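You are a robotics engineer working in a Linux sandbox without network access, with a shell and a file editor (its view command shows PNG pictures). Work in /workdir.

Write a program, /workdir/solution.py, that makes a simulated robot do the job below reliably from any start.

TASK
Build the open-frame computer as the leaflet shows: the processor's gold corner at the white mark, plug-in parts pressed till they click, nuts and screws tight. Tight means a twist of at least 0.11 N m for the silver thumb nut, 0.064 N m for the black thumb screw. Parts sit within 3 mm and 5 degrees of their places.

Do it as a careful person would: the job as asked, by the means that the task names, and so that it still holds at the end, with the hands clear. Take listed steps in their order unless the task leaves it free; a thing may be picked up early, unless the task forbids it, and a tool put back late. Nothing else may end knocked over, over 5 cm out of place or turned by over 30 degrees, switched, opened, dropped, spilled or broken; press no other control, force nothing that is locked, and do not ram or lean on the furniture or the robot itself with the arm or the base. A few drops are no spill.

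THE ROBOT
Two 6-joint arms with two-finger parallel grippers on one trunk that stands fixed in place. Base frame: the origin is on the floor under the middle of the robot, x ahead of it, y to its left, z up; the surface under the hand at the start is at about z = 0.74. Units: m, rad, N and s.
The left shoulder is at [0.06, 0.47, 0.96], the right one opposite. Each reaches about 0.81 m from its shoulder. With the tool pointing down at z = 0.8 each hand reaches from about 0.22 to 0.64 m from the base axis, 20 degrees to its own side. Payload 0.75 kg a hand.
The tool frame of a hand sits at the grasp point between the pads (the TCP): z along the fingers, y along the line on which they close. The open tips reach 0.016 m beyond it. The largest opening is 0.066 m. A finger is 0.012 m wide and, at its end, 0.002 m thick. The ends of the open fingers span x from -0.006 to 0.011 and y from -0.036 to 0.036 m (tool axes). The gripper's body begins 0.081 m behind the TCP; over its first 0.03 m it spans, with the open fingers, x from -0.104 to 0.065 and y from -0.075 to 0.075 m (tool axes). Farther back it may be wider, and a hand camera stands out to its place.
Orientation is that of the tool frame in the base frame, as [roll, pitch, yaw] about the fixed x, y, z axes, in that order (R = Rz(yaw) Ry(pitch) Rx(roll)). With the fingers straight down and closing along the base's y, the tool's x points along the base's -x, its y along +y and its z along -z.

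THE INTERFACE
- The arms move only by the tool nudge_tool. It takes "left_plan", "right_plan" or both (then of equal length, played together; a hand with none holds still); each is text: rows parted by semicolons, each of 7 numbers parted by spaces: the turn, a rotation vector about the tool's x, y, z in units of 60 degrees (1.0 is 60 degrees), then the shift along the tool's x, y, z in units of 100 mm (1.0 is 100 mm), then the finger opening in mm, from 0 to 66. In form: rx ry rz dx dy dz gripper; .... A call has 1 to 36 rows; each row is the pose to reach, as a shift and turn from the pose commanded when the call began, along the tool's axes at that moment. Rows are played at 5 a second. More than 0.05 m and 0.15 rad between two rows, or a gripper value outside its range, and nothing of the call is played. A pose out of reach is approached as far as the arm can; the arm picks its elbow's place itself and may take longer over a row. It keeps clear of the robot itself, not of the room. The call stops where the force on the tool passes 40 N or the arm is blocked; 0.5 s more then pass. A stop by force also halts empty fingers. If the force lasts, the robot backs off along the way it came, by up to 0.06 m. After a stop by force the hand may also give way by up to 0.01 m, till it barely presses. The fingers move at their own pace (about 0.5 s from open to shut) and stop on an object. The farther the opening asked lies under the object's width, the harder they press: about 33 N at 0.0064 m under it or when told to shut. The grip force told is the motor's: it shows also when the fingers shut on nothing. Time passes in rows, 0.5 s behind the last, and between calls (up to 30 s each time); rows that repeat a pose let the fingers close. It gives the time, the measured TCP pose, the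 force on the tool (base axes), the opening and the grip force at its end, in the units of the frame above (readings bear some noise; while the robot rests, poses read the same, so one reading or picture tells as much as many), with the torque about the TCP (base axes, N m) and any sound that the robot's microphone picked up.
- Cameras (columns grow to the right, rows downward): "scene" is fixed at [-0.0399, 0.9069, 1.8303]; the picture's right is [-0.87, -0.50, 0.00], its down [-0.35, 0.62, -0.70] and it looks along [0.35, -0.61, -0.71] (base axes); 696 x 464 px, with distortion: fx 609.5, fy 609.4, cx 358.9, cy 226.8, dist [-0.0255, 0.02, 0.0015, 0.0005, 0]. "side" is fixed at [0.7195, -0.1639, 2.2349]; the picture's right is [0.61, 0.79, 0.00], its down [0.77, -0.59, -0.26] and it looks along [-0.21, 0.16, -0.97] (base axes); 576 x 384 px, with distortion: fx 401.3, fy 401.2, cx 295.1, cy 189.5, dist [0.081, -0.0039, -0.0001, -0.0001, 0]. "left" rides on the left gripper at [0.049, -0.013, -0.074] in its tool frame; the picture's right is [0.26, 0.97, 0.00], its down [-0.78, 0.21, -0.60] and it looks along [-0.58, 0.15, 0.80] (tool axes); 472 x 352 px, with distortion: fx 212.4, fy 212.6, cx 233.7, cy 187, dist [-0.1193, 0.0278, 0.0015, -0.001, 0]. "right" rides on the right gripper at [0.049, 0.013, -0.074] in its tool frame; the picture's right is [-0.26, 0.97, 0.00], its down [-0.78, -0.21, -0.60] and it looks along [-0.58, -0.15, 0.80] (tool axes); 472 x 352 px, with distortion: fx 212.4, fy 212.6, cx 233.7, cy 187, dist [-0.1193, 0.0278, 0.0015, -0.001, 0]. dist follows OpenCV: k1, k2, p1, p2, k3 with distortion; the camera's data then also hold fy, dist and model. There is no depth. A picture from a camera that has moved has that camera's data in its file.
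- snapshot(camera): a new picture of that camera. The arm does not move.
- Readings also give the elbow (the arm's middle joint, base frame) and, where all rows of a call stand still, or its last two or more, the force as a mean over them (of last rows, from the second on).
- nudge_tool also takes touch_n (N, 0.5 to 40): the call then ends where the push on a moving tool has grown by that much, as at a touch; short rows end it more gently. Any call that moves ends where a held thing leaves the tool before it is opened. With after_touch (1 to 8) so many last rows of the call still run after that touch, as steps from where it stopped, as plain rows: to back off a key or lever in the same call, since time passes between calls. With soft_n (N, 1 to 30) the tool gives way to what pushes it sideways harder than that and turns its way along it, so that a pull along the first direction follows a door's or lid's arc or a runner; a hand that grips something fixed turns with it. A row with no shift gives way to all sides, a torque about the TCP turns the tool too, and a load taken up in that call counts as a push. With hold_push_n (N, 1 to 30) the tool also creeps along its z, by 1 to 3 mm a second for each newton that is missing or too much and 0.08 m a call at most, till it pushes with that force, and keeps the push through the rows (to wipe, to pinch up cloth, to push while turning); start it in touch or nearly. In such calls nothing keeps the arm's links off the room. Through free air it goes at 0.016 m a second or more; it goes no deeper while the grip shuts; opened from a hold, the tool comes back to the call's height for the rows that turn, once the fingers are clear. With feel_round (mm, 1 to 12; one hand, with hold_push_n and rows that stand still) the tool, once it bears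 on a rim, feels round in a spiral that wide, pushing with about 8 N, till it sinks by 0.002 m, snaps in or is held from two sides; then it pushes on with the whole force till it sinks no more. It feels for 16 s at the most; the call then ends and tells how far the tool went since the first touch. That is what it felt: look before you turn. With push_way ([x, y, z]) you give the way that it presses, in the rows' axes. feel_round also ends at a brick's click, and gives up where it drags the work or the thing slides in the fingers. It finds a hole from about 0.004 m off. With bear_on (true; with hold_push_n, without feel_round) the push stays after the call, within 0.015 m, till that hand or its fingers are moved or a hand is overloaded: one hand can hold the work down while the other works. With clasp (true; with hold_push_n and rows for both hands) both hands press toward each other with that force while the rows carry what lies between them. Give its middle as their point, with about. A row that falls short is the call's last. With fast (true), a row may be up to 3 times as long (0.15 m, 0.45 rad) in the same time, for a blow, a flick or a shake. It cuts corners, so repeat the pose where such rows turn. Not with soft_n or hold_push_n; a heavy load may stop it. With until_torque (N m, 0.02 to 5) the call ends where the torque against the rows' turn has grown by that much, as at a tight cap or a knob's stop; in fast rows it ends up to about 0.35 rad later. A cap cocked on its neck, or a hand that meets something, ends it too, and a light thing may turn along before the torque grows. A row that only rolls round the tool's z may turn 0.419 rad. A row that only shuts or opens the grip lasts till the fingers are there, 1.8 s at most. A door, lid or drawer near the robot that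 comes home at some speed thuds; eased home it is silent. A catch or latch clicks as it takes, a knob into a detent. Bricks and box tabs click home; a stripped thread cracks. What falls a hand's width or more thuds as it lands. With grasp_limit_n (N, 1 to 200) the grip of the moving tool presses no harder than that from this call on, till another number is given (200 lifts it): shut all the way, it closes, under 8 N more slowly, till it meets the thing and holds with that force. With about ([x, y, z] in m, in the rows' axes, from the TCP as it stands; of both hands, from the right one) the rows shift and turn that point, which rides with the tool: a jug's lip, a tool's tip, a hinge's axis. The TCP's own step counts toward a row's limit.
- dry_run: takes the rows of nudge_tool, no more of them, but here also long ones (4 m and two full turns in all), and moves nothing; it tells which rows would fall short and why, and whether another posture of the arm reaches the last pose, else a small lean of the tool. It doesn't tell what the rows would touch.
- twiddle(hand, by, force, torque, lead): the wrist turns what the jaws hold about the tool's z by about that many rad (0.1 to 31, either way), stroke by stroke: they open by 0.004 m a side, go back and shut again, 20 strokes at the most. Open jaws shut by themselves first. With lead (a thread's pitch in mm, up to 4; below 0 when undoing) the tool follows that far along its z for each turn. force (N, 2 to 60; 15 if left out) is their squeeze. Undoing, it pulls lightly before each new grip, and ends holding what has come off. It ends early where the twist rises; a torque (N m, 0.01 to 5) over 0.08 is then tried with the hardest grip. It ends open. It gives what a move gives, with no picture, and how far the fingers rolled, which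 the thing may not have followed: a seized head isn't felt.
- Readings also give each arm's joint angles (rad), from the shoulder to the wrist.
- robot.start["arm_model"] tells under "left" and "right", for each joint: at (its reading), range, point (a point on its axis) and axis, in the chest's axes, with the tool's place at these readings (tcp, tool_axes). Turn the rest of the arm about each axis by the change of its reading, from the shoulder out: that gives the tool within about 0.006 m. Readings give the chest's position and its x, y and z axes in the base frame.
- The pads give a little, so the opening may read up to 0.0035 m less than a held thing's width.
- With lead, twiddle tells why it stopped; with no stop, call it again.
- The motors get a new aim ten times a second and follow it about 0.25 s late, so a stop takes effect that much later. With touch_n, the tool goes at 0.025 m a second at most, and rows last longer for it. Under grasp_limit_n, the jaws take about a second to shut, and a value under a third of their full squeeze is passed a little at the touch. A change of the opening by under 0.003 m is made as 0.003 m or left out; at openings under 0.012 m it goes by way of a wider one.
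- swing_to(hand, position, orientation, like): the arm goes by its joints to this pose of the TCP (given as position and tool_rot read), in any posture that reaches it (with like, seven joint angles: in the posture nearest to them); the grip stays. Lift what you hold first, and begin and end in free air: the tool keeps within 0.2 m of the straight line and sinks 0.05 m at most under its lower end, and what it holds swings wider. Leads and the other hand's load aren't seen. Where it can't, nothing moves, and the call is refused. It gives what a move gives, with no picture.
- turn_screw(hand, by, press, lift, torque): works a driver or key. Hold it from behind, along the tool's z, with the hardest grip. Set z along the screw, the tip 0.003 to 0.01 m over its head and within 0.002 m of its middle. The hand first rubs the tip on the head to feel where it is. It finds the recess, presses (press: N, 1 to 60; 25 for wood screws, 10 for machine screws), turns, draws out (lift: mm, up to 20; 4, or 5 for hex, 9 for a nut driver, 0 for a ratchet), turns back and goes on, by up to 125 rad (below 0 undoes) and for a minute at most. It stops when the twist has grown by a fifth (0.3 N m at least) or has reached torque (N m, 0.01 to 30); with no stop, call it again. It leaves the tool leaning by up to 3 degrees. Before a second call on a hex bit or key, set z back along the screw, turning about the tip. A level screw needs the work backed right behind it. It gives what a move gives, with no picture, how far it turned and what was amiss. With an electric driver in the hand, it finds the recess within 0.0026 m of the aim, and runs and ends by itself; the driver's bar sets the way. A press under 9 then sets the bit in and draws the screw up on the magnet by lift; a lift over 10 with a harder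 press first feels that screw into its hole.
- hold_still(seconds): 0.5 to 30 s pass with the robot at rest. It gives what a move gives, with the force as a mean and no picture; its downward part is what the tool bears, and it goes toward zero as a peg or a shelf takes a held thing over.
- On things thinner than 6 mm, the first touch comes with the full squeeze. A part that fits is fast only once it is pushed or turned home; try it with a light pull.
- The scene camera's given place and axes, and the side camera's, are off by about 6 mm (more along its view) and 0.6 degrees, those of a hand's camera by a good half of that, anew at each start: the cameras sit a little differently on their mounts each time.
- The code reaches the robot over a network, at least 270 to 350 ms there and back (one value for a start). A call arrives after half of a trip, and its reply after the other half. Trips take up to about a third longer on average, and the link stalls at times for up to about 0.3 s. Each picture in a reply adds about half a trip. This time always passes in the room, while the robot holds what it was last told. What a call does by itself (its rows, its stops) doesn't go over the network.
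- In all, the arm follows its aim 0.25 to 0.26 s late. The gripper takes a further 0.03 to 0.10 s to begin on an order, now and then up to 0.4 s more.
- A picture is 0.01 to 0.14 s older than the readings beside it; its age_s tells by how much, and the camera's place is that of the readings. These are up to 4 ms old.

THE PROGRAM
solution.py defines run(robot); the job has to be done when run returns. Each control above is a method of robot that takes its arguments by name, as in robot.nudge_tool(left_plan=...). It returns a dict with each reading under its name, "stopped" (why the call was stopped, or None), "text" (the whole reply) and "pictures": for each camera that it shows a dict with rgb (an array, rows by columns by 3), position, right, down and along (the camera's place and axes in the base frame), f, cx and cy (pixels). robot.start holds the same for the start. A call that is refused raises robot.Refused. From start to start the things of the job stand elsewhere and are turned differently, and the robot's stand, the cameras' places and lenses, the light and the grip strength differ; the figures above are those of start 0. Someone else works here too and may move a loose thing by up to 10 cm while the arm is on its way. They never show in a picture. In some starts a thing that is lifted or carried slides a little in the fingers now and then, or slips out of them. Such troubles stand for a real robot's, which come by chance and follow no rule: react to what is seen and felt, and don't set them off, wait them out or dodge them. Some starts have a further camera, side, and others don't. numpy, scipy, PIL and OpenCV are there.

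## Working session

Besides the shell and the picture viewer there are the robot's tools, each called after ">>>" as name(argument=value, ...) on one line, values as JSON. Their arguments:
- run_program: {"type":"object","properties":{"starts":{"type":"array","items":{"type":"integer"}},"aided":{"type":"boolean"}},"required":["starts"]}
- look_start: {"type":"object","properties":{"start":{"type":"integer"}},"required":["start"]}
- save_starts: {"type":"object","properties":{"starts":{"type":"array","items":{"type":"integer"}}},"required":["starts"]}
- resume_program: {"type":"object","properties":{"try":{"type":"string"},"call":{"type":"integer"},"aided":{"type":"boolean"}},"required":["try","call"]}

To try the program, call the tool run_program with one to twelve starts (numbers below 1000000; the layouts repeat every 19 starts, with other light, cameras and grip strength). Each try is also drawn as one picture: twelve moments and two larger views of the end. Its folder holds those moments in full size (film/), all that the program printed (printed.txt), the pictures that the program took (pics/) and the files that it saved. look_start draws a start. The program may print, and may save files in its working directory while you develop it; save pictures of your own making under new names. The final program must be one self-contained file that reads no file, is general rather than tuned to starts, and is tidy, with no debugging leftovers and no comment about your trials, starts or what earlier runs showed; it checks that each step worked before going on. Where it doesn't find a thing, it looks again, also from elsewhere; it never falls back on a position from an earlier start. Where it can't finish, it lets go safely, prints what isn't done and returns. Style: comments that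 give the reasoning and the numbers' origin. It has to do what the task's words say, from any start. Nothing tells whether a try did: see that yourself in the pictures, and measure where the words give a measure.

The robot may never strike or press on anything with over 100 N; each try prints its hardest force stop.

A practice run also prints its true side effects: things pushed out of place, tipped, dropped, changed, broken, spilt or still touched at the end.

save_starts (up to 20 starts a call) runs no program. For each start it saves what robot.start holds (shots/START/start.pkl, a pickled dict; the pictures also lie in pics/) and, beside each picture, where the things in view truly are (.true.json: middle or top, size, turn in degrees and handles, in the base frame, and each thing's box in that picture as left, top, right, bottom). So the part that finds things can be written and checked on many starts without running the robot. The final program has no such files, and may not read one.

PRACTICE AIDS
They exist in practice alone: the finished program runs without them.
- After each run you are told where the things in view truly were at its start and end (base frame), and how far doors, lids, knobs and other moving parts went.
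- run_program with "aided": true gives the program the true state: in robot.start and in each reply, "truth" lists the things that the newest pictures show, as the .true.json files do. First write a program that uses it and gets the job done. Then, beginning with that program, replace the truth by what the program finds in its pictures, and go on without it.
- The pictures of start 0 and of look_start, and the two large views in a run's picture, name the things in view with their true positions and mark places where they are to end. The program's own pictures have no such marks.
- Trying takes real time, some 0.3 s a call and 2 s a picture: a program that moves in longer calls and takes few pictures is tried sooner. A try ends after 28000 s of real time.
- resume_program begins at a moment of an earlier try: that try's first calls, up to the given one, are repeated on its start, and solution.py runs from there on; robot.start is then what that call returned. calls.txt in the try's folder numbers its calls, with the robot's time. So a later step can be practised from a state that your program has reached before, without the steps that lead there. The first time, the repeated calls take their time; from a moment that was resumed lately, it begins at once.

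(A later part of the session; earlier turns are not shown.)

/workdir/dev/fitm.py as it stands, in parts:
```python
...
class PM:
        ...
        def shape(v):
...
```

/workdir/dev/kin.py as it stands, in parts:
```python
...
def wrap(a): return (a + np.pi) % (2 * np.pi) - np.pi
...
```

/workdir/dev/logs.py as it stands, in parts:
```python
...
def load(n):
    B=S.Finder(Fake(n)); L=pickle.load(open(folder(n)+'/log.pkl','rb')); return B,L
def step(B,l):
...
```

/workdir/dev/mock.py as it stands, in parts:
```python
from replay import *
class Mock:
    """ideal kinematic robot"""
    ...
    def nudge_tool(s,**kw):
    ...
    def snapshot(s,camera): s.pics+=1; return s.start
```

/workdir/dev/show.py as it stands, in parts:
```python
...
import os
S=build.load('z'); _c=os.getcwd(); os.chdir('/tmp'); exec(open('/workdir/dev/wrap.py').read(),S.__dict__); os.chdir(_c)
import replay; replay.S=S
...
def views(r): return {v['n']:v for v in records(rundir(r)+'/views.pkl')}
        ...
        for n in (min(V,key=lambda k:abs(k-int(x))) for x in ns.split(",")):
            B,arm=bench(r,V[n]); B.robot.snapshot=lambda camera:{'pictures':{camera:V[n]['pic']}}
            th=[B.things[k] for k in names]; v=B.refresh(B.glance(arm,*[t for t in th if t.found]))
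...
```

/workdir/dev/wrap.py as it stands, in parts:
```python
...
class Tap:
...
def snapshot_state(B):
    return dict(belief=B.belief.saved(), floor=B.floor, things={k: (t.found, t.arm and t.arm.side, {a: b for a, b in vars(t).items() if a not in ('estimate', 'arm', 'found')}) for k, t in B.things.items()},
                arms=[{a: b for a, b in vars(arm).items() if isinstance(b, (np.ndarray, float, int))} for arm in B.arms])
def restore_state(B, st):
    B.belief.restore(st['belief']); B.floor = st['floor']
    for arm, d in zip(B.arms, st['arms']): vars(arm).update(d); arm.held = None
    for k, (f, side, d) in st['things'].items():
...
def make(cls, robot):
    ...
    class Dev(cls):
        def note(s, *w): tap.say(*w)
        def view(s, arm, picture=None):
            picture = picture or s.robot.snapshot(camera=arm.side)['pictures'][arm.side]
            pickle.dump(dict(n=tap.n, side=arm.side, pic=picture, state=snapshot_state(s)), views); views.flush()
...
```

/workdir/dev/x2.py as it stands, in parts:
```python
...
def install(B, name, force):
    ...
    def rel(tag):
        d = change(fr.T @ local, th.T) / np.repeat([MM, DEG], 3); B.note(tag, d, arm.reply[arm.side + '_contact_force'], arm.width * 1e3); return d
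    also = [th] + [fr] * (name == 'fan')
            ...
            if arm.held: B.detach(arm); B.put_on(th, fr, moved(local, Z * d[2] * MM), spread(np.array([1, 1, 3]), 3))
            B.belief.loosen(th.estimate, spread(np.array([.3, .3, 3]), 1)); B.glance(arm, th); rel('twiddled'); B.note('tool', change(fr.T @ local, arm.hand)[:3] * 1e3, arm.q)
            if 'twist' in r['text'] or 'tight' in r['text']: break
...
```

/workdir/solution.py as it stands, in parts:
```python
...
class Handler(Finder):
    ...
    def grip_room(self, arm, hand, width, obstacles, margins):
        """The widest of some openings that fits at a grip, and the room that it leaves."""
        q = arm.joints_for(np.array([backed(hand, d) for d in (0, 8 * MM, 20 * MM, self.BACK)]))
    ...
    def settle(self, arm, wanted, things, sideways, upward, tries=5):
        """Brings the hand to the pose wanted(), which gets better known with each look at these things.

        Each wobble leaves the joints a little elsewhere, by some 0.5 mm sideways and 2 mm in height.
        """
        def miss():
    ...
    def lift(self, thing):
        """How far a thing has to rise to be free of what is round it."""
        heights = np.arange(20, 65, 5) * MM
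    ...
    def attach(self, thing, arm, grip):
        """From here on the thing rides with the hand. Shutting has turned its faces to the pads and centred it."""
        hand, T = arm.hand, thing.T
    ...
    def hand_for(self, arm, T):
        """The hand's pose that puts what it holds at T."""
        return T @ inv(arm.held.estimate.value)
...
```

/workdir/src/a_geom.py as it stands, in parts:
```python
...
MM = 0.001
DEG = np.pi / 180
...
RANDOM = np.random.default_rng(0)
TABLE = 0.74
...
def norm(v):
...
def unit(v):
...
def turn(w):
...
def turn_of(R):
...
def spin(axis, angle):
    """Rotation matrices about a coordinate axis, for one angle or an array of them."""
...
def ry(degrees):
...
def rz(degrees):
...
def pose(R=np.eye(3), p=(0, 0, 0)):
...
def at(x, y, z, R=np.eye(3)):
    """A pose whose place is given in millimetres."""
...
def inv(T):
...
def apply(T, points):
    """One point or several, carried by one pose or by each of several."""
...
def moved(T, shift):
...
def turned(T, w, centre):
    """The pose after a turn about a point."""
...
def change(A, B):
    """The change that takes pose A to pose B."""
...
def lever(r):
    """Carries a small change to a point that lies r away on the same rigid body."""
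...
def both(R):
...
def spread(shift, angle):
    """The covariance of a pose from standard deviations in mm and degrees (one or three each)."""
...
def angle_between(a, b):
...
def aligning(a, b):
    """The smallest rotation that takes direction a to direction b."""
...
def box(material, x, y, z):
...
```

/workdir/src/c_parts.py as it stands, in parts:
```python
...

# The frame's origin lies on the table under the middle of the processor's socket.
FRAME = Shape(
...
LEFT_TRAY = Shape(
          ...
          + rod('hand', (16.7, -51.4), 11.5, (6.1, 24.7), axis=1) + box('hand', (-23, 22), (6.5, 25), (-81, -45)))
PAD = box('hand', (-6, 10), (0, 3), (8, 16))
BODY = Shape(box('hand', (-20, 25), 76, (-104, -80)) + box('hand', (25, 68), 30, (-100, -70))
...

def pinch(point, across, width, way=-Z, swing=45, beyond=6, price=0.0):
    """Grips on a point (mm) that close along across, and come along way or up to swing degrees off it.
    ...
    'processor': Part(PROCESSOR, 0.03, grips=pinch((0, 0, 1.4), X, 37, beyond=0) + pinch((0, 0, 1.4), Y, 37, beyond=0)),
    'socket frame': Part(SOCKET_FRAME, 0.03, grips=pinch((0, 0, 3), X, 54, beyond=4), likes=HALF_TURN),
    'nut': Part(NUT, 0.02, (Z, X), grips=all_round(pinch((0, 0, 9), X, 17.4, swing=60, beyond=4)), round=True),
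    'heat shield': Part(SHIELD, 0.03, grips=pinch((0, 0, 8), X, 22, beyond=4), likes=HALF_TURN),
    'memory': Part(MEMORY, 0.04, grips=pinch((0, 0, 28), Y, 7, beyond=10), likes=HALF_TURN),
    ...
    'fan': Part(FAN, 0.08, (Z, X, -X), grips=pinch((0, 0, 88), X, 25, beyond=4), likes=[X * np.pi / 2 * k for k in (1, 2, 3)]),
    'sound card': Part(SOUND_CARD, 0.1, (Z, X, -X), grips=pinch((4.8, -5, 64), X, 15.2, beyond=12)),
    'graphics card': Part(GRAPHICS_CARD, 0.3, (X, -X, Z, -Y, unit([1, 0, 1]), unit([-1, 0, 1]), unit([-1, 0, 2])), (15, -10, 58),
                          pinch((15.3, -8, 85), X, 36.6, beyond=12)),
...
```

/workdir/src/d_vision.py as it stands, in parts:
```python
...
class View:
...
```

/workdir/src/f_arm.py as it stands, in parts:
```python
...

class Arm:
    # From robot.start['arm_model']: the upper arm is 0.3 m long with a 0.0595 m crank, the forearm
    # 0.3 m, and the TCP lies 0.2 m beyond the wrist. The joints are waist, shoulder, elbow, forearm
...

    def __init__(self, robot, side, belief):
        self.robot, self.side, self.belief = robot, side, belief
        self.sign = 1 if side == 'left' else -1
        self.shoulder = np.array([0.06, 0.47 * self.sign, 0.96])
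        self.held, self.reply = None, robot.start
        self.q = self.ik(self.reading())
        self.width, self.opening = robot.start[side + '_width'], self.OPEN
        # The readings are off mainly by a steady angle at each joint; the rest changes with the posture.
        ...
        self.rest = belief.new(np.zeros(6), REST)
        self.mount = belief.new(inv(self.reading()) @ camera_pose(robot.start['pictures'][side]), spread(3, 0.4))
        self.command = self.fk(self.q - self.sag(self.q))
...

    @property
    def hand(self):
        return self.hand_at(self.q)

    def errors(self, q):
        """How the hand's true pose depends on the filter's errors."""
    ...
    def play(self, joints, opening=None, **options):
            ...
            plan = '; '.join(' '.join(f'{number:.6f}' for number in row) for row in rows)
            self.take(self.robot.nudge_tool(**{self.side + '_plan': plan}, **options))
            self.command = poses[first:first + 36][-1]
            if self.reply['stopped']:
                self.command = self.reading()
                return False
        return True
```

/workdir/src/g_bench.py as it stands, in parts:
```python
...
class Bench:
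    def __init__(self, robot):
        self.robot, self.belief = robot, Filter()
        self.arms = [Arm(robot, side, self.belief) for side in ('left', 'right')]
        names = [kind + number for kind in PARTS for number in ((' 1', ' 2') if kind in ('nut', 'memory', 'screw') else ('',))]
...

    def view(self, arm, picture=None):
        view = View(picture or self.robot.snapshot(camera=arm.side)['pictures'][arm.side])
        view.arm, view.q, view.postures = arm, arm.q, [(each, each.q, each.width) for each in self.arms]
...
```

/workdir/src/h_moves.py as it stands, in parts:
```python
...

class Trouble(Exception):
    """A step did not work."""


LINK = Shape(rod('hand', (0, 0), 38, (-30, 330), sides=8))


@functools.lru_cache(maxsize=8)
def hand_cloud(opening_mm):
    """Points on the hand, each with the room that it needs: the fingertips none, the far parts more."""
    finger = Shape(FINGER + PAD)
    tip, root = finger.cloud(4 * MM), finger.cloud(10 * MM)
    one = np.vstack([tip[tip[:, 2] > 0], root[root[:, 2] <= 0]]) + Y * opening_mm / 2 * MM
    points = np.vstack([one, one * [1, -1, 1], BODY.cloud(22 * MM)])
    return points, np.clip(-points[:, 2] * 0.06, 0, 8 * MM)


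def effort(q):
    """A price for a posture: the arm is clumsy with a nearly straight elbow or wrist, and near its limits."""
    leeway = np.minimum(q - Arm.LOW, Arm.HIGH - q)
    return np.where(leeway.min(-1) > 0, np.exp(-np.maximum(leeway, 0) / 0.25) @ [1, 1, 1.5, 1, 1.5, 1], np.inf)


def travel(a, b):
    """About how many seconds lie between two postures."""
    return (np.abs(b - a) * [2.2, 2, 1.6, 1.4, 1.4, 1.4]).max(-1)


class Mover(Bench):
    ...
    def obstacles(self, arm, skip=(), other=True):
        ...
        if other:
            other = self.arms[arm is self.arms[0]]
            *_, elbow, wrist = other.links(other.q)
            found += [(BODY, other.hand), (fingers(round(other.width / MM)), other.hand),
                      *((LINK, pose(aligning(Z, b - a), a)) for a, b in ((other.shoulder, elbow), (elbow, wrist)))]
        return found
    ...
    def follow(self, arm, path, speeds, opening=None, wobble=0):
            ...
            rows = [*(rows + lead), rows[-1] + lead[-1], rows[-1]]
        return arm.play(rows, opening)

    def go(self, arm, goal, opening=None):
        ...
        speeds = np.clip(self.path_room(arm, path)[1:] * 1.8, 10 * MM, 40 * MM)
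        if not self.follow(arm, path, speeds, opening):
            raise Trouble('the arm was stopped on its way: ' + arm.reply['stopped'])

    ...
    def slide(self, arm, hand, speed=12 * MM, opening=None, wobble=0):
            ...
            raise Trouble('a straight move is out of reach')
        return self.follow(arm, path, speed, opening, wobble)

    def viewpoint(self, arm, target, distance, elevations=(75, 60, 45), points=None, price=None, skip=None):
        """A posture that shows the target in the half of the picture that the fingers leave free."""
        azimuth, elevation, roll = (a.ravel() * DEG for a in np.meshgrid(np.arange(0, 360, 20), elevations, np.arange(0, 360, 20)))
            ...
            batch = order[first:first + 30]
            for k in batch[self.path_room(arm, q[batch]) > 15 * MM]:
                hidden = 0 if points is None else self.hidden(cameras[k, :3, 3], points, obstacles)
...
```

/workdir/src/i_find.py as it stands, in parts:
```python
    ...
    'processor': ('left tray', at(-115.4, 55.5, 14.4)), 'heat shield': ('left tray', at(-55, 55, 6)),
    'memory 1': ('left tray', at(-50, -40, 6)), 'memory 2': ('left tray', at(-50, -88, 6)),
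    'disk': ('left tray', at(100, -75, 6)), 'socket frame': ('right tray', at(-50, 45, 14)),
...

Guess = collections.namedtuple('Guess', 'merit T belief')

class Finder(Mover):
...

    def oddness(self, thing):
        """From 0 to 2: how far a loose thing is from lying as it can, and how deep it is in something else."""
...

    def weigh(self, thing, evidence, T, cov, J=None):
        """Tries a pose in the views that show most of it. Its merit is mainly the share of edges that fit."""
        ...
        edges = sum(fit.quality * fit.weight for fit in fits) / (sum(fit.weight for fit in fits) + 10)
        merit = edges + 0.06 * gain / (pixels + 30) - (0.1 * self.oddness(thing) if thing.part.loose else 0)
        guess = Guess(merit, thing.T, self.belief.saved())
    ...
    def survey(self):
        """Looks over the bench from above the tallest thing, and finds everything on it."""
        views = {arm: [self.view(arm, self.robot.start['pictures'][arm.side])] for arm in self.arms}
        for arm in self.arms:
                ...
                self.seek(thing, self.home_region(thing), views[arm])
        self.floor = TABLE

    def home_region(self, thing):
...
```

```bash
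cd /workdir; cp -r src /tmp/src_before_builder; python3 - <<'E'
import re
p='src/c_parts.py'; t=open(p).read()
i=t.index('def pinch(')
t=t[:i]+'''# hand is the hand's pose in the part's frame as it shuts, carried the same once the part is off the table.
Grip = collections.namedtuple('Grip', 'hand carried width price')


def pinch(point, across, width, way=-Z, swing=45, beyond=6, price=0.0):
    """Grips on a point (mm) that close along across, and come along way or up to swing degrees off it.

    The tips reach beyond mm past the point.
    """
    grips = []
    for angle, side in itertools.product(np.arange(-swing, swing + 1, 7.5), (1, -1)):
        y, z = side * unit(across), turn(unit(across) * angle * DEG) @ unit(way)
        hand = pose(np.c_[np.cross(y, z), y, z], np.array(point) * MM) @ at(0, 0, beyond - 16)
        if beyond == 0:  # Then it is the corners of a leaning hand's tips that come down to the point.
            hand = moved(hand, -unit(way) * max(np.array([-6, 6]) * (hand[:3, 0] @ unit(way))) * MM)
        grips.append(Grip(hand, hand, width * MM, price + (angle / 40) ** 2))
    return grips


def all_round(grips):
    return [grip._replace(hand=hand, carried=hand) for yaw in range(0, 180, 15) for grip in grips
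            for hand in [pose(rz(yaw)) @ grip.hand]]


def dangling(point, centre, across, width, ways, beyond, leans=(0,)):
    """Grips so far from the centre of mass that the part swings down under them when it is lifted.

    On a thin tab the hand may also lean out of its plane.
    """
    down = np.subtract(centre, point) * (1 - np.abs(across))
    hung = itertools.cycle(pinch(point, across, width, down, 0, beyond))
    grips = zip((grip for way in ways for grip in pinch(point, across, width, way, 45, beyond, 1.0)), hung)
    return [Grip(turned(grip.hand, grip.hand[:3, 0] * lean * DEG, np.array(point) * MM), last.hand, grip.width,
                 grip.price + (lean / 15) ** 2) for grip, last in grips for lean in leans]


class Part:
    """A kind of thing.

    rests are its own directions that may point up when it lies loose, stands those in which it
    may be set down to change the grip, and likes the turns that leave it as it was.
    """

    def __init__(self, shape, mass=0.0, rests=(Z,), stands=(Z,), centre=None, grips=(), likes=(), round=False):
        self.shape, self.mass, self.loose, self.round = shape, mass, mass > 0, round
        self.rests, self.stands, self.grips = np.array(rests), stands, grips
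        self.centre = shape.centre if centre is None else np.array(centre) * MM
        self.likes = np.array([np.eye(4), *(turned(np.eye(4), w, shape.centre) for w in likes)])

    @functools.cached_property
    def cloud(self):
        return self.shape.cloud(max(3 * MM, self.shape.radius / 11))


HALF_TURN = [Z * np.pi]
PARTS = {
    'frame': Part(FRAME), 'left tray': Part(LEFT_TRAY), 'right tray': Part(RIGHT_TRAY),
    'leaflet': Part(LEAFLET), 'cloth': Part(CLOTH, round=True),
    'processor': Part(PROCESSOR, 0.03, grips=pinch((0, 0, 1.4), X, 37, beyond=0) + pinch((0, 0, 1.4), Y, 37, beyond=0)),
    'socket frame': Part(SOCKET_FRAME, 0.03, grips=pinch((0, 0, 3), X, 54, beyond=4) + pinch((0, 0, 1.4), X, 54, beyond=0, price=1),
                         likes=HALF_TURN),
    'nut': Part(NUT, 0.02, (Z, X), grips=all_round(pinch((0, 0, 8.6), X, 17.4, swing=60, beyond=4)), round=True),
    'heat shield': Part(SHIELD, 0.03, (Z, X), grips=pinch((0, 0, 8), X, 22, beyond=4), likes=HALF_TURN),
    'memory': Part(MEMORY, 0.04, (Z, Y), (), grips=pinch((0, 0, 28), Y, 7, beyond=10), likes=HALF_TURN),
    'cooler': Part(COOLER, 0.3, (unit([0.89, 0, -0.45]), Z, Y, -Y, -X, -Z, unit([0.64, 0, 0.77])), (Y, -Y, -Z, Z), (0, 0, 68),
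                   pinch((0, 0, 100), X, 44, beyond=12) + pinch((0, 0, 50), X, 44, Z, 30, 12, 0.5)
                   + pinch((0, 20, 84), X, 44, -Y, 45, 12, 0.5) + pinch((0, -20, 84), X, 44, Y, 45, 12, 0.5)
                   + dangling((0, 0, 5), (0, 0, 68), Y, 34, [unit([-1, 0, 0.5])], 5)),
    'fan': Part(FAN, 0.08, (Z, X, -X), grips=pinch((0, 0, 88), X, 25, beyond=4), likes=[X * np.pi / 2 * k for k in (1, 2, 3)]),
    'sound card': Part(SOUND_CARD, 0.1, (Z, X, -X, -Y), (-Y,), (5, -10, 48), pinch((4.8, -5, 64), X, 15.2, beyond=12)
                       + dangling((8.5, -77.5, 105.2), (5, -10, 48), Z, 1.5, [X, -X], 5, (-20, 0, 20))),
    'graphics card': Part(GRAPHICS_CARD, 0.3, (X, -X, Z, -Y, unit([1, 0, 1]), unit([-1, 0, 1]), unit([-1, 0, 2])), (-Y,), (15, -10, 58),
                          pinch((15.3, -8, 85), X, 36.6, beyond=12) + pinch((15.3, -32, 82), X, 36.6, beyond=12, price=0.5)
                          + dangling((8.5, -109.3, 105.2), (15, -10, 58), Z, 1.5, [X, -X], 5, (-20, 0, 20))),
    'screw': Part(SCREW, 0.01, (X, Z, -Z), (X,), grips=all_round(pinch((0, 0, 18), X, 14, swing=60, beyond=3)), round=True),
    'disk': Part(DISK, 0.06, (Z, Y), (), grips=pinch((0, 0, 82), Y, 7, beyond=12), likes=HALF_TURN)}
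'''
open(p,'w').write(t)

p='src/f_arm.py'; t=open(p).read()
t=t.replace('''class Arm:
''','''class Trouble(Exception):
    """A step did not work."""


class Stopped(Trouble):
    """A move ended early."""


class Link:
    """Passes calls on to the robot, and keeps count of the catches that it hears take and let go."""

    def __init__(self, robot):
        self.robot, self.start, self.clicks, self.pops = robot, robot.start, 0, 0

    def call(self, control, **arguments):
        try:
            reply = getattr(self.robot, control)(**arguments)
        except self.robot.Refused as refusal:
            raise Trouble(f'the robot refused a move: {refusal}') from refusal
        heard = str(reply.get('heard'))
        self.clicks += heard.count('snap') + heard.count('click')
        self.pops += heard.count('pop')
        return reply


class Arm:
''',1)
t=t.replace('''    def __init__(self, robot, side, belief):
        self.robot, self.side, self.belief = robot, side, belief''','''    def __init__(self, link, side, belief):
        self.link, self.side, self.belief = link, side, belief''')
t=t.replace('None, robot.start\n','None, link.start\n').replace("robot.start[side + '_width']","link.start[side + '_width']").replace("camera_pose(robot.start[","camera_pose(link.start[")
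t=t.replace("self.take(self.robot.nudge_tool(**{self.side + '_plan': plan}, **options))","self.take(self.link.call('nudge_tool', **{self.side + '_plan': plan}, **options))")
t=t.replace('''                self.command = self.reading()
                return False
        return True
''','''                self.command = self.reading()
                raise Stopped(self.reply['stopped'])
''')
t=t.replace('''    def errors(self, q):''','''    @property
    def tip(self):
        return apply(self.hand, TIP)

    def errors(self, q):''')
open(p,'w').write(t)

p='src/c_parts.py'; t=open(p).read()
t=t.replace("PAD = box(","TIP = Z * 16 * MM\nPAD = box(")
open(p,'w').write(t)

p='src/g_bench.py'; t=open(p).read()
t=t.replace('''        self.robot, self.belief = robot, Filter()
        self.arms = [Arm(robot, side,''','''        self.link, self.belief = Link(robot), Filter()
        self.arms = [Arm(self.link, side,''')
t=t.replace("self.robot.snapshot(camera=arm.side)","self.link.call('snapshot', camera=arm.side)")
t=t.replace('''    def view(self, arm, picture=None):''','''    def other(self, arm):
        return self.arms[arm is self.arms[0]]

    def view(self, arm, picture=None):''')
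open(p,'w').write(t)

p='src/h_moves.py'; t=open(p).read()
t=t.replace('''class Trouble(Exception):
    """A step did not work."""


LINK = ''','LIMB = ').replace('(LINK, pose','(LIMB, pose')
t=t.replace("other = self.arms[arm is self.arms[0]]","other = self.other(arm)")
t=t.replace("        return arm.play(rows, opening)","        arm.play(rows, opening)").replace("        return self.follow(arm, path, speed, opening, wobble)","        self.follow(arm, path, speed, opening, wobble)")
t=t.replace('''        if not self.follow(arm, path, speeds, opening):
            raise Trouble('the arm was stopped on its way: ' + arm.reply['stopped'])''','''        self.follow(arm, path, speeds, opening)''')
t=t.replace("points=None, price=None, skip=None):\n        \"\"\"A posture","points=None, price=None, skip=None, avoid=()):\n        \"\"\"A posture")
t=t.replace('''            for k in batch[self.path_room(arm, q[batch]) > 15 * MM]:''','''            for k in batch[self.hand_room(arm, q[batch], arm.OPEN, self.obstacles(arm) + list(avoid)) > 15 * MM]:''')
open(p,'w').write(t)

p='src/i_find.py'; t=open(p).read()
t=t.replace("self.robot.start","self.link.start")
t=t.replace("def weigh(self, thing, evidence, T, cov, J=None):","def weigh(self, thing, evidence, T, cov, J=None, lying=True):").replace("if thing.part.loose else 0)","if thing.part.loose and lying else 0)")
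open(p,'w').write(t)
E
cat > src/j_hand.py <<'E'


# ----------------------------------------------------------------------------------------------
# Choosing grips. A part that lies the wrong way up or too far off is set down once or twice on
# its way, and taken anew.
# ----------------------------------------------------------------------------------------------

Leg = collections.namedtuple('Leg', 'cost arm grip opening goal last')
BACK = 45 * MM  # a hand comes and leaves along its fingers by this much


def backed(hand, distance):
    return hand @ pose(p=-Z * distance)


class Planner(Finder):
    SET_DOWN = 3.0  # the price of one more grip; leaning the hand by 40 degrees costs 1

    @staticmethod
    def reach_costs(arm, hands):
        """A price for each pose of the hand, by reach alone. A level hand is clumsier than one that points down."""
        costs = np.full(hands.shape[:-2], np.inf)
        lowest = (hands[..., 2, :3] @ np.vstack([BODY.outline, TIP]).T).min(-1) + hands[..., 2, 3]
        able = (lowest > TABLE - MM) & (np.linalg.norm(apply(hands, -Z * arm.HAND) - arm.shoulder, axis=-1) < 0.62)
        hands = hands[able]
        costs[able] = (sum(effort(arm.joints_for(h)) for h in (hands, backed(hands, BACK), moved(hands, Z * BACK))) / 3
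                       + 2 * np.maximum(hands[:, 2, 2] + 0.5, 0))
        return costs

    def grip_room(self, arm, hand, width, obstacles, margins):
        """The widest of some openings that fits at a grip, and the room that it leaves."""
        q = arm.joints_for(np.array([backed(hand, d) for d in (0, 8 * MM, 20 * MM, BACK)]))
        rooms = [(self.hand_room(arm, q, opening, obstacles).min(), opening)
                 for opening in np.minimum(width + 2 * MM * np.array(margins), arm.OPEN)]
        return max(rooms, key=lambda r: min(r[0], 3 * MM) + 0.1 * r[1])

    def spots(self, thing, count=500):
        """Random poses in which a part can stand on a bare, flat piece of the table or of a tray."""
        part, heights = thing.part, self.heights(thing)
        window = np.ones((7, 7), np.uint8)
        high = cv2.dilate(np.maximum(heights, self.clutter), window)
        low = cv2.erode(heights, window)
        turns = np.array([aligning(up, Z) for up in part.stands])
        R = rz(RANDOM.uniform(0, 360, 12 * count)) @ turns[RANDOM.integers(len(turns), size=12 * count)]
        xy = RANDOM.uniform((0.24, -0.52), (0.68, 0.52), (len(R), 2))
        poses = resting(part.shape, R, xy, 0)
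        under = MAP.cells(apply(poses, part.cloud[::max(1, len(part.cloud) // 120)]))
        top, bottom = high[under].max(1), low[under].min(1)
        flat = (top - bottom < 1.5 * MM) & (top < 8 * MM)
        return moved(poses[flat], top[flat, None] * Z)[:count]

    def chain(self, thing, goals, spots):
        """The first leg of the cheapest way to one of the goals, if need be by way of some of the spots."""
        part, poses = thing.part, np.concatenate([thing.T[None], spots, goals])
        ways = [(arm, grip) for arm in self.arms for grip in part.grips]
        if thing.arm:
            ways.append((thing.arm, Grip(*[inv(thing.estimate.value)] * 2, thing.arm.width, 0)))
        take, give = (np.hstack([self.reach_costs(arm, poses[:, None] @ np.array([grip[side] for _, grip in group]))
                                 for arm, group in itertools.groupby(ways, lambda way: way[0])]) for side in (0, 1))
        take += [grip.price for _, grip in ways]
        give[0] = np.inf
        give[1:1 + len(spots)] += self.SET_DOWN + np.linalg.norm(spots[:, :3, 3] - poses[0, :3, 3], axis=1)[:, None]
        openings, tested = {}, set()
        if thing.arm:
            take[0], take[1:, -1], take[0, -1] = np.inf, np.inf, 0
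            tested.add((0, 0, len(ways) - 1))
        obstacles = self.obstacles(thing.arm or self.arms[0], [thing], other=False)

        # Room is costly to test, so it is only tested along the chain that looks best, until one has passed.
        for _ in range(900):
            left = np.where(np.arange(len(poses)) > len(spots), 0, np.inf)
            for _ in range(3 if len(spots) else 0):
                left = np.minimum(left, (take + (give + left[:, None]).min(0)).min(1))
            onward = (give + left[:, None]).min(0)
            cost, stops, p = (take[0] + onward).min(), [], 0
            if cost == np.inf:
                break
            while p <= len(spots):
                k = np.argmin(take[p] + onward)
                stops += [(0, p, k), (1, p := np.argmin(give[:, k] + left), k)]
            if tested.issuperset(stops):
                _, p, k = stops[1]
                return Leg(cost, *ways[k], openings.get((0, k)), poses[p], p > len(spots))
            for giving, p, k in set(stops) - tested:
                arm, grip = ways[k]
                hand = poses[p] @ grip[giving]
                if giving:
                    room = min(self.grip_room(arm, hand, grip.width, obstacles, [margin])[0] for margin in (0, 4))
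                else:
                    room, openings[p, k] = self.grip_room(arm, hand, grip.width, obstacles + [(part.shape, poses[p])], (10, 7, 5))
                (take, give)[giving][p, k] += np.exp(-room / (2 * MM)) if room > -MM else np.inf
                tested.add((giving, p, k))
        return Leg(np.inf, *[None] * 5)

    def plan(self, thing, goals):
        leg = self.chain(thing, goals, goals[:0])
        for _ in range(3):
            if leg.cost > self.SET_DOWN + 2 and thing.part.stands:
                leg = min(leg, self.chain(thing, goals, self.spots(thing)), key=lambda leg: leg.cost)
            if leg.arm:
                return leg
        raise Trouble(f'no way to take the {thing.kind} to its place')

    def best_hand(self, hands, prices, width, skip=()):
        """The arm that is best placed for one of these poses of the hand, and which one."""
        obstacles = self.obstacles(self.arms[0], skip, other=False)
        costs = np.array([self.reach_costs(arm, hands) + prices + 0.05 * travel(arm.q, arm.joints_for(hands)) for arm in self.arms])
        for a, k in zip(*np.unravel_index(np.argsort(costs, axis=None)[:np.isfinite(costs).sum()], costs.shape)):
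            if self.grip_room(self.arms[a], hands[k], width, obstacles, [0])[0] > 0:
                return self.arms[a], k
        raise Trouble('no hand can reach there')


# ----------------------------------------------------------------------------------------------
# Taking a part, and setting it down.
# ----------------------------------------------------------------------------------------------

class Handler(Planner):
    def settle(self, arm, wanted, things, sideways, upward, tries=5):
        """Brings the hand to the pose wanted(), which gets better known with each look at these things.

        Each wobble leaves the joints a little elsewhere, by some 0.5 mm sideways and 2 mm in height.
        """
        seen = None
        for attempt in range(tries):
            self.slide(arm, wanted(), wobble=1.6)
            arm.resync(0.8 / (attempt + 1))
            if seen is None or norm(arm.hand[:3, 3] - seen) > 4 * MM:
                view, seen = self.glance(arm, *things), arm.hand[:3, 3]
                self.note('fits', [(fit.quality, fit.weight) for fit in view.fits])
            off = change(arm.hand, wanted())
            self.note('settle', off[:3] / MM, off[3:] / DEG)
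            if max((norm(off[:2]) + 0.02 * norm(off[3:])) / sideways, abs(off[2]) / upward) < 1 + 0.15 * attempt:
                break
        return view

    def push(self, arm, hand, forces, point, wobble=1.2):
        """Aims at a pose and leans down beyond it, so that the soft joints give these forces (one a row) through a point."""
        forces = -Z * np.array(forces, float)[:, None]
        q = np.broadcast_to(arm.joints_for(hand), (len(forces), 6))
        wrenches = np.c_[forces, np.cross(point - arm.hand[:3, 3], forces)]
        rows = q - arm.sag(q[-1]) + wrenches @ arm.jacobian(q[-1]) * arm.GIVE
        arm.play(arm.wobbling(rows, wobble, 4))

    def fingers_to(self, arm, opening, rows=2):
        arm.play([arm.ik(arm.command)] * rows, opening)

    def approach(self, arm, thing, grip, opening):
        """Puts the open fingers round a thing, guided by the hand's own camera."""
        self.clear_for(arm, thing.T[:3, 3])
        self.go(arm, arm.joints_for(backed(thing.T @ grip, BACK)), arm.OPEN)
        self.confirm(thing, self.glance(arm))
        arm.opening = opening
        depth = TIP[2] - apply(inv(grip), thing.part.cloud)[:, 2].clip(-0.01).min()
        self.settle(arm, lambda: backed(thing.T @ grip, depth + 5 * MM), [thing], 2.5 * MM, 5 * MM, 2)
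        self.settle(arm, lambda: thing.T @ grip, [thing], 1.2 * MM, max(0.8 * MM, depth / 6), 7)

    def pick(self, thing, leg):
        arm, grip = leg.arm, leg.grip
        self.approach(arm, thing, grip.hand, leg.opening)
        self.fingers_to(arm, max(grip.width - 12 * MM, 0), 4)
        self.note('shut', arm.width * 1e3, grip.width * 1e3)
        self.check_grip(arm, grip.width)
        self.attach(thing, arm, grip.hand)
        if grip.carried is grip.hand:
            self.slide(arm, moved(arm.hand, Z * self.lift(thing)), 10 * MM)
            self.loosen_grip(thing)
            self.glance(arm, thing)
        else:
            self.hoist(thing, grip)
        self.note('lifted', arm.width * 1e3, change(inv(grip.carried), thing.estimate.value) / np.repeat([MM, DEG], 3))
        self.check_grip(arm, grip.width)

    @staticmethod
    def check_grip(arm, width):
        """The pads give, so the opening reads 1 to 3.5 mm less than what they hold."""
        if not -5.5 * MM < arm.width - width < 3.5 * MM:
            raise Trouble('the fingers do not hold the part')

    def lift(self, thing):
        """How far a thing has to rise to be free of what is round it."""
        heights = np.arange(20, 65, 5) * MM
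        points = apply(moved(thing.T, heights[:, None] * Z), thing.part.cloud)
        rooms = self.room(points, 0, self.obstacles(thing.arm, other=False))
        return heights[np.argmax(np.minimum(rooms, 12 * MM))]

    def hoist(self, thing, grip):
        """Draws one end of a part straight up till it dangles, with the fingers pointing down as far as they can."""
        arm = thing.arm
        length = np.ptp(thing.part.shape.outline @ grip.carried[:3, 2])
        self.slide(arm, moved(arm.hand, Z * 25 * MM), 10 * MM)
        tip, upright = np.r_[arm.tip[:2], TABLE + length + 45 * MM], turn_of(aligning(arm.hand[:3, 2], -Z))
        share, shift = (a.ravel() for a in np.meshgrid(np.linspace(0, 1, 9), np.arange(0, 0.25, 0.01)))
        inward = unit((arm.shoulder - tip) * [1, 1, 0]) * shift[:, None]
        q = arm.joints_for(pose(turn(share[:, None] * upright) @ arm.hand[:3, :3], tip + inward) @ pose(p=-TIP))
        path = self.through([arm.q, q[np.argmin(effort(q) - 3 * share + shift / 0.08 + 0.3 * travel(arm.q, q))]])
        self.follow(arm, path, 14 * MM)
        self.find_swing(thing, grip.carried, np.arange(-90, 91, 12))

    def find_swing(self, thing, grip, angles):
        """Finds how far a thing has swung about the line between the pads."""
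        arm = thing.arm
        self.detach(arm)
        thing.found = False
        evidence = self.evidence([self.glance(arm)])
        poses = np.array([turned(arm.hand @ inv(grip), arm.hand[:3, 1] * angle * DEG, apply(arm.hand, TIP * 0.7)) for angle in angles])
        guesses = []
        for T in poses[np.argsort(-evidence[0].score(thing.part.shape, poses)[0])[:6]]:
            about = lever(T[:3, 3] - arm.tip) @ both(arm.hand[:3, :3])
            guesses.append(self.weigh(thing, evidence, T, about @ spread(np.array([3, 1, 3]), np.array([2, 8, 2])) @ about.T,
                                      lever(T[:3, 3] - arm.hand[:3, 3]) @ arm.errors(arm.q), lying=False))
        self.note('swing', [(g.merit, change(arm.hand @ inv(grip), g.T)[3:] @ arm.hand[:3, 1] / DEG) for g in guesses])
        self.adopt(thing, max(guesses, key=lambda guess: guess.merit), -np.inf)
        self.attach(thing, arm, grip)

    def attach(self, thing, arm, grip):
        """From here on the thing rides with the hand. Shutting has turned its faces to the pads and centred it."""
        hand, T = arm.hand, thing.T
        J = both(hand[:3, :3].T) @ (thing.J - lever(T[:3, 3] - hand[:3, 3]) @ arm.errors(arm.q))
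        local = inv(hand) @ T
        face = (local @ grip)[:3, 1]
        local = turned(local, turn_of(aligning(face, Y)), np.zeros(3))
        local = moved(local, -Y * (local @ grip)[1, 3])
        about = lever(local[:3, 3])
        keep = about @ np.diag([1, 0, 1, 0, 1, 0]) @ np.linalg.inv(about)
        self.belief.redefine(thing.estimate, local, keep @ J, about @ spread(np.array([1, 0.8, 1]), np.array([1.2, 3, 1.2])) @ about.T)
        thing.arm, arm.held = arm, thing

    def loosen_grip(self, thing, size=1.0):
        """A thing may have slid between the pads, or swung about them."""
        about = lever(thing.estimate.value[:3, 3] - TIP / 2)
        self.belief.loosen(thing.estimate, about @ spread(np.array([1, 0.1, 1]) * size, np.array([0.2, 3, 0.2]) * size) @ about.T)

    def detach(self, arm):
        thing = arm.held
        self.put(thing, thing.T, spread(1.5, 2), thing.J)
        thing.arm = arm.held = None

    def hand_for(self, arm, T):
        """The hand's pose that puts what it holds at T."""
        return T @ inv(arm.held.estimate.value)

    def release(self, arm):
        """Opens by 4 mm a side and backs off."""
        self.fingers_to(arm, min(arm.width + 9 * MM, arm.OPEN))
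        if arm.held:
            self.detach(arm)
        self.slide(arm, backed(arm.hand, BACK))

    def set_down(self, thing, leg):
        arm = thing.arm
        self.clear_for(arm, leg.goal[:3, 3])
        self.go(arm, arm.joints_for(self.hand_for(arm, moved(leg.goal, Z * 30 * MM))))
        self.loosen_grip(thing, 2)
        self.glance(arm, thing)
        self.settle(arm, lambda: self.hand_for(arm, moved(leg.goal, Z * 8 * MM)), [thing], 4 * MM, 5 * MM, 3)
        self.push(arm, self.hand_for(arm, leg.goal), [0, 0, 1, 2, 3], apply(thing.T, thing.part.centre))
        self.push(arm, arm.hand, [1.5], apply(thing.T, thing.part.centre))
        self.release(arm)
        self.belief.loosen(thing.estimate, spread(3, 4))
        self.confirm(thing, self.glance(arm))
E
cat > src/k_build.py <<'E'


# ----------------------------------------------------------------------------------------------
# Building the computer.
# ----------------------------------------------------------------------------------------------

# A part's seat on its base, and two heights above the seat (mm): where the part meets the rim of
# its place, and where it has surely got in. twist is what a thread is tightened to (N m).
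Step = collections.namedtuple('Step', 'name seat entry inside clicks twist base', defaults=(False, 0, 'frame'))
STEPS = [
    Step('processor', at(0, 0, 21.4), 2.6, 1.2),
    Step('socket frame', at(0, 0, 24.1), 13, 11),
    Step('nut 1', at(0, -44, 30.1), 6.6, 5.5, twist=0.15),
    Step('nut 2', at(0, 44, 30.1), 6.6, 5.5, twist=0.15),
    Step('heat shield', at(53, 0, 21.5), 3.2, 2.4, True),
    Step('memory 1', at(5, 92.2, 19.2), 5.6, 4.2, True),
    Step('memory 2', at(5, 118.2, 19.2), 5.6, 4.2, True),
    Step('cooler', at(0, 0, 26.4), 3.7, 2.8, True),
    Step('fan', at(-35, 0, 31), 32, 29, True, base='cooler'),
    Step('sound card', at(153, -39.8, 18.6), 7.2, 5.6, True),
    Step('graphics card', at(90, -8, 18.6), 7.2, 5.6, True),
    Step('screw 1', at(98, -116.6, 114.6), 10, 8.8, twist=0.088),
    Step('screw 2', at(160.5, -116.6, 114.6), 10, 8.8, twist=0.088),
    Step('disk', at(115, 166.1, 9), 20.4, 18.6, True)]


def leaning_hands(point, leans):
    """Poses of the hand with its tips on a point, at every yaw and leaning every way by these angles; and the angles."""
    options = [(lean, way, yaw) for lean in leans for way in (range(0, 360, 30) if lean else [0]) for yaw in range(0, 360, 15)]
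    lean, way, yaw = np.array(options, float).T
    return pose(rz(way) @ ry(180 + lean) @ rz(way - yaw), point) @ pose(p=-TIP), lean


class Builder(Handler):
    def seats(self, step):
        """The poses that count as seated, in the base's frame."""
        part = self.things[step.name].part
        return step.seat @ (pose(rz(np.arange(0, 360, 30))) if part.round else part.likes)

    def offset(self, step):
        """How far a part is from its seat: the shift (mm, along the base's axes) and the angle (degrees)."""
        thing = self.things[step.name]
        local = inv(self.things[step.base].T) @ thing.T
        d = min((change(seat, local) for seat in self.seats(step)), key=lambda d: norm(d[3:]))
        return d[:3] / MM, (angle_between(local[:3, 2], Z) if thing.part.round else norm(d[3:])) / DEG

    def report(self, word, step):
        arm = self.things[step.name].arm
        self.note(word, *self.offset(step), *((arm.reply[arm.side + '_contact_force'], arm.width * 1e3) if arm else ()))

    def watch(self, arm, thing, down):
        """Sends the other hand to look on from the side: a hand's own camera hardly sees a flat part swing between the pads."""
        other, points = self.other(arm), apply(thing.T, thing.part.cloud[::5])
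        points = points[points[:, 2] < np.median(points[:, 2])]

        def price(cameras):
            return 2 * (1 - np.abs(cameras[:, :3, 2] @ arm.hand[:3, 1]))

        for distance in np.array([0, 0.05, 0.12]) + 0.15 + thing.part.shape.radius:
            with contextlib.suppress(Trouble):
                self.go(other, self.viewpoint(other, points.mean(0) - Z * down / 2, distance, (40, 30, 50), points, price, thing,
                                              [(BODY, moved(arm.hand, -Z * down))]), other.OPEN)
                return [other, arm]
        return [arm]

    def look_on(self, arms, step):
        things = [self.things[name] for name in (step.base, step.name) if name != 'frame']
        if things[-1].arm:
            self.loosen_grip(things[-1], 1.5)
        fits = [self.glance(arm, *things).fits[-1] for arm in arms]
        self.note('looked', [(fit.quality, fit.weight) for fit in fits])
        return max(fit.quality for fit in fits)

    def feel_in(self, step, wanted):
        """Sets a part lightly on the rim of its place, and moves it round in growing rings until it sinks in."""
        thing = self.things[step.name]
        self.push(thing.arm, wanted(step.entry), [0, 0, 0, 1, 2, 3], thing.T[:3, 3], 1.5)
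        self.report('down', step)
        drift, n = np.zeros(3), np.arange(16)
        for k in range(4):
            shift, _ = self.offset(step)
            if shift[2] < step.inside:
                break
            drift -= 0.5 * self.things[step.base].T[:3, :2] @ shift[:2] * MM
            ring = (spin(2, n * 0.55 + k) @ X) * (1.2 + 0.6 * k) * MM * np.minimum(1, np.minimum(n + 1, 15 - n) / 2)[:, None]
            self.push(thing.arm, moved(wanted(max(step.entry, shift[2] - 1)), drift + ring), [3] * len(n), thing.T[:3, 3], 1.5)
            self.report('ring', step)

    def press(self, arm, hand, point, most, clicks):
        """Presses harder step by step until a catch is heard to take, then eases off. The robot stops by itself at 40 N."""
        force = 2
        with contextlib.suppress(Stopped):
            while self.link.clicks == clicks and force < most and (arm.hand - hand)[2, 3] > -6 * MM:
                self.push(arm, hand, force + np.array([1.5, 3, 4.5]), point)
                force += 4.5
                self.note('press', force, (arm.hand - hand)[:3, 3] / MM, arm.reply[arm.side + '_contact_force'])
                if norm(arm.reply[arm.side + '_contact_force']) > 32:
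                    break
            self.push(arm, arm.hand, np.linspace(force, 1, 4)[1:], point)

    def insert(self, step, seat):
        """Puts the held part into its place, presses it home if it has a catch, and lets go."""
        thing, base = self.things[step.name], self.things[step.base]
        arm, things, clicks = thing.arm, [base, thing][step.base == 'frame':], self.link.clicks
        # The fan's top ends level with the cooler's, so the fingers must leave it 10 mm short.
        last = 10 if step.name == 'fan' else step.inside - 1 if step.twist else 0

        def wanted(height):
            return self.hand_for(arm, moved(base.T @ seat, Z * height * MM))

        self.clear_for(arm, base.T[:3, 3], (base.T @ seat)[:3, 3])
        self.go(arm, arm.joints_for(wanted(step.entry + 27)))
        arms = self.watch(arm, thing, (step.entry + 27) * MM)
        self.look_on(arms, step)
        self.report('over', step)
        for attempt in range(3):
            # The memory's slots have posts at their ends that stand 10 mm above the rim.
            hover = step.entry + (13 if thing.kind == 'memory' else 7)
            self.settle(arm, lambda: wanted(hover), things, 1.0 * MM, 3.5 * MM, 4)
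            self.look_on(arms[:1], step)
            self.report('hover', step)
            if norm(self.offset(step)[0][:2]) > 1.8 or self.offset(step)[1] > 2:
                self.settle(arm, lambda: wanted(hover), things, 1.0 * MM, 3.5 * MM, 3)
            self.feel_in(step, wanted)
            self.look_on(arms, step)
            self.report('seen', step)
            shift, angle = self.offset(step)
            if shift[2] > step.entry + 1 or norm(shift[:2]) > 3 or angle > 7:
                continue
            heights = np.r_[np.arange(shift[2], last, -2), last]
            self.push(arm, np.array([wanted(height) for height in heights]), [3] * len(heights), thing.T[:3, 3], 1.5)
            self.report('slid', step)
            if step.clicks and not last:
                self.press(arm, wanted(0), thing.T[:3, 3], 22, clicks)
            if self.link.clicks > clicks:
                break
            self.look_on(arms, step)
            self.report('home?', step)
            if self.offset(step)[0][2] < max(last + 2, min(step.inside, 3)):
                if not step.clicks:
                    self.push(arm, arm.hand, [2, 1], thing.T[:3, 3])
                break
        else:
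            self.slide(arm, wanted(step.entry + 27))
            raise Trouble(f'the {thing.kind} does not go in')
        if step.twist and arm.hand[2, 2] < -0.995:
            return arms
        self.release(arm)
        if self.link.clicks > clicks:
            self.put_on(thing, base, seat, spread(0.7, 1))
        elif step.name == 'fan':
            self.put_on(thing, base, moved(seat, Z * 4 * MM), spread(np.array([1, 1, 5]), 1.5))
        return arms

    def press_top(self, step):
        """Presses a part home with the shut fingertips."""
        thing = self.things[step.name]
        top = np.r_[thing.part.centre[:2], thing.part.shape.high[:, 2].max()]
        hands, lean = leaning_hands(apply(thing.T, top), (0, 10, 20, 30))
        # The tips are longest along the tool's x, so that goes across a narrow top.
        long_side = thing.T[:3, np.argmax(np.ptp(thing.part.shape.outline, axis=0)[:2])]
        arm, k = self.best_hand(hands, (lean / 20) ** 2 + 2 * np.abs(hands[:, :3, 0] @ long_side), 4 * MM, [thing])
        local = inv(thing.T) @ hands[k]
        self.clear_for(arm, thing.T[:3, 3])
        self.go(arm, arm.joints_for(moved(thing.T @ local, Z * 35 * MM)), 35 * MM)
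        self.look_on([arm], step)
        arm.opening = 3 * MM
        self.settle(arm, lambda: moved(thing.T @ local, Z * 9 * MM), [], 1.2 * MM, 4 * MM)
        clicks = self.link.clicks
        self.push(arm, thing.T @ local, [0, 0, 1, 2, 3], arm.tip)
        self.press(arm, moved(thing.T @ local, -Z * max(self.offset(step)[0][2] - 1, 0) * MM), arm.tip, 30, clicks)
        self.slide(arm, moved(arm.hand, Z * 35 * MM))

    def tighten(self, step):
        thing = self.things[step.name]
        if not thing.arm:
            grip = thing.part.grips[0]
            head = apply(thing.T, apply(grip.hand, TIP * 0.75) * Z - Z * 4 * MM)
            hands, lean = leaning_hands(head, (0, 4, 8, 12, 16, 20))
            arm, k = self.best_hand(hands, lean / 3, grip.width + 10 * MM, [thing])
            local = inv(pose(p=thing.T[:3, 3])) @ hands[k]
            self.approach(arm, thing, inv(thing.T) @ hands[k], grip.width + 14 * MM)
        else:
            arm = thing.arm
            self.detach(arm)
        self.note('twist', arm.side, arm.hand[:3, 2], (arm.hand - thing.T)[:3, 3] * 1e3, arm.q)
        for by in (3, 6, 12, 25, 25):
            arm.take(self.link.call('twiddle', hand=arm.side, by=by, force=15, torque=step.twist, lead=1.0))
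            arm.command, arm.opening = arm.fk(arm.q - arm.sag(arm.q)), arm.width
            self.belief.loosen(thing.estimate, spread(np.array([0.5, 0.5, 3]), 2))
            self.look_on([self.other(arm), arm], step)
            self.report('twiddled', step)
            self.note('tool', arm.hand[:3, 2], (arm.hand - thing.T)[:3, 3] * 1e3, arm.q)
            if 'twist' in arm.reply['text'] or 'tight' in arm.reply['text']:
                break
        self.slide(arm, backed(arm.hand, BACK))

    def install(self, step):
        thing, base, clicks = self.things[step.name], self.things[step.base], self.link.clicks
        for _ in range(5):
            if not thing.found:
                self.find(thing)
            lift = Z * step.inside * MM * bool(step.twist or step.name == 'fan')
            leg = self.plan(thing, moved(base.T @ self.seats(step), lift))
            self.note('LEG', step.name, leg.arm.side, leg.cost, leg.last, (thing.T @ leg.grip.hand)[:3, 2], (leg.goal @ leg.grip.carried)[:3, 2],
                      leg.goal[:3, 3], leg.goal[2, :3], leg.grip.hand is leg.grip.carried)
            if not thing.arm:
                self.pick(thing, leg)
                if norm(change(inv(leg.grip.carried), thing.estimate.value)[3:]) > 10 * DEG:
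                    continue
            if leg.last:
                break
            self.set_down(thing, leg)
        else:
            raise Trouble(f'the {thing.kind} could not be turned the right way up')
        arms = self.insert(step, inv(base.T) @ moved(leg.goal, -lift))
        if step.twist:
            self.look_on(arms, step)
            self.tighten(step)
        if step.clicks and self.link.clicks == clicks:
            self.look_on(arms, step)
            self.report('unlatched', step)
            self.press_top(step)
        self.look_on(arms, step)
        self.report('DONE', step)
E
python3 - <<'E'
p='/workdir/src/i_find.py'; t=open(p).read()
t=t.replace('''Guess = collections''','''class MAP:
    """A grid over the bench, for maps of heights above the table."""
    LOW, STEP, SHAPE = np.array([0.1, -0.7]), 3 * MM, (300, 467)

    @classmethod
    def cells(cls, points):
        cells = np.clip(np.rint((points[..., :2] - cls.LOW) / cls.STEP), 0, np.subtract(cls.SHAPE, 1)).astype(np.int32)
        return cells[..., 0], cells[..., 1]


Guess = collections''',1)
t=t.replace('''    def oddness(self''','''    def heights(self, skip):
        """The height of the known things over each cell of the map."""
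        heights = np.zeros(MAP.SHAPE, np.float32)
        solids = [apply(thing.T, corners) for thing in self.things.values() if thing.found and thing is not skip
                  for corners in thing.part.shape.corners]
        for corners in sorted(solids, key=lambda corners: corners[:, 2].max()):
            cv2.fillConvexPoly(heights, cv2.convexHull(np.column_stack(MAP.cells(corners)[::-1])), corners[:, 2].max() - TABLE)
        return heights

    def map_clutter(self, views):
        """Marks where the pictures show something else than the table or a tray, such as a cable."""
        xy = MAP.LOW + np.moveaxis(np.indices(MAP.SHAPE), 0, -1) * MAP.STEP
        points, odd, seen = np.insert(xy, 2, TABLE, axis=2), 0, 0.1
        for e in self.evidence(views):
            pixels, depth = e.view.project(points)
            sight = e.view.inside(pixels) & (depth > 0.05) & (depth < e.view.lookup(e.depth, pixels) + 15 * MM)
            odd, seen = odd + sight * (e.view.lookup(e.known - e.anything, pixels) < -2), seen + sight
        self.clutter = (cv2.blur(odd / seen, (3, 3)) > 0.4).astype(np.float32)

    def confirm(self, thing, view):
        """Makes sure that a view shows a thing where it is believed to be."""
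        fit = self.track(thing, view)
        self.note('confirm', thing.name, fit.quality, fit.weight)
        if fit.quality < 0.16:
            raise Trouble(f'the {thing.kind} is not where it was')

    def find(self, thing):
        self.seek(thing, self.home_region(thing))

    def oddness(self''',1)
t=t.replace('''        self.floor = TABLE
''','''        self.map_clutter(views[left][1:] + views[right][1:])
        self.floor = TABLE
''')
open(p,'w').write(t)
p='/workdir/dev/wrap.py'; t=open(p).read()
t=t.replace("picture = picture or s.robot.snapshot(camera=arm.side)","picture = picture or s.link.call('snapshot', camera=arm.side)")
t=t.replace("floor=B.floor, things","floor=B.floor, clutter=np.packbits(B.clutter > 0) if hasattr(B, 'clutter') else None, things")
t=t.replace("    for arm, d in zip(B.arms","    if st.get('clutter') is not None: B.clutter = np.unpackbits(st['clutter'])[:np.prod(MAP.SHAPE)].reshape(MAP.SHAPE).astype(np.float32)\n    for arm, d in zip(B.arms",1)
open(p,'w').write(t)
E
sed -i 's/B.robot.snapshot=lambda/B.link.robot.snapshot=lambda/' dev/show.py dev/tie.py; sed -i 's/Fake(n))/Fake(n))/' dev/logs.py; sed -i 's/class Mock:/class Mock:\n    Refused=KeyError/' dev/mock.py
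```

```text
(no output)
```

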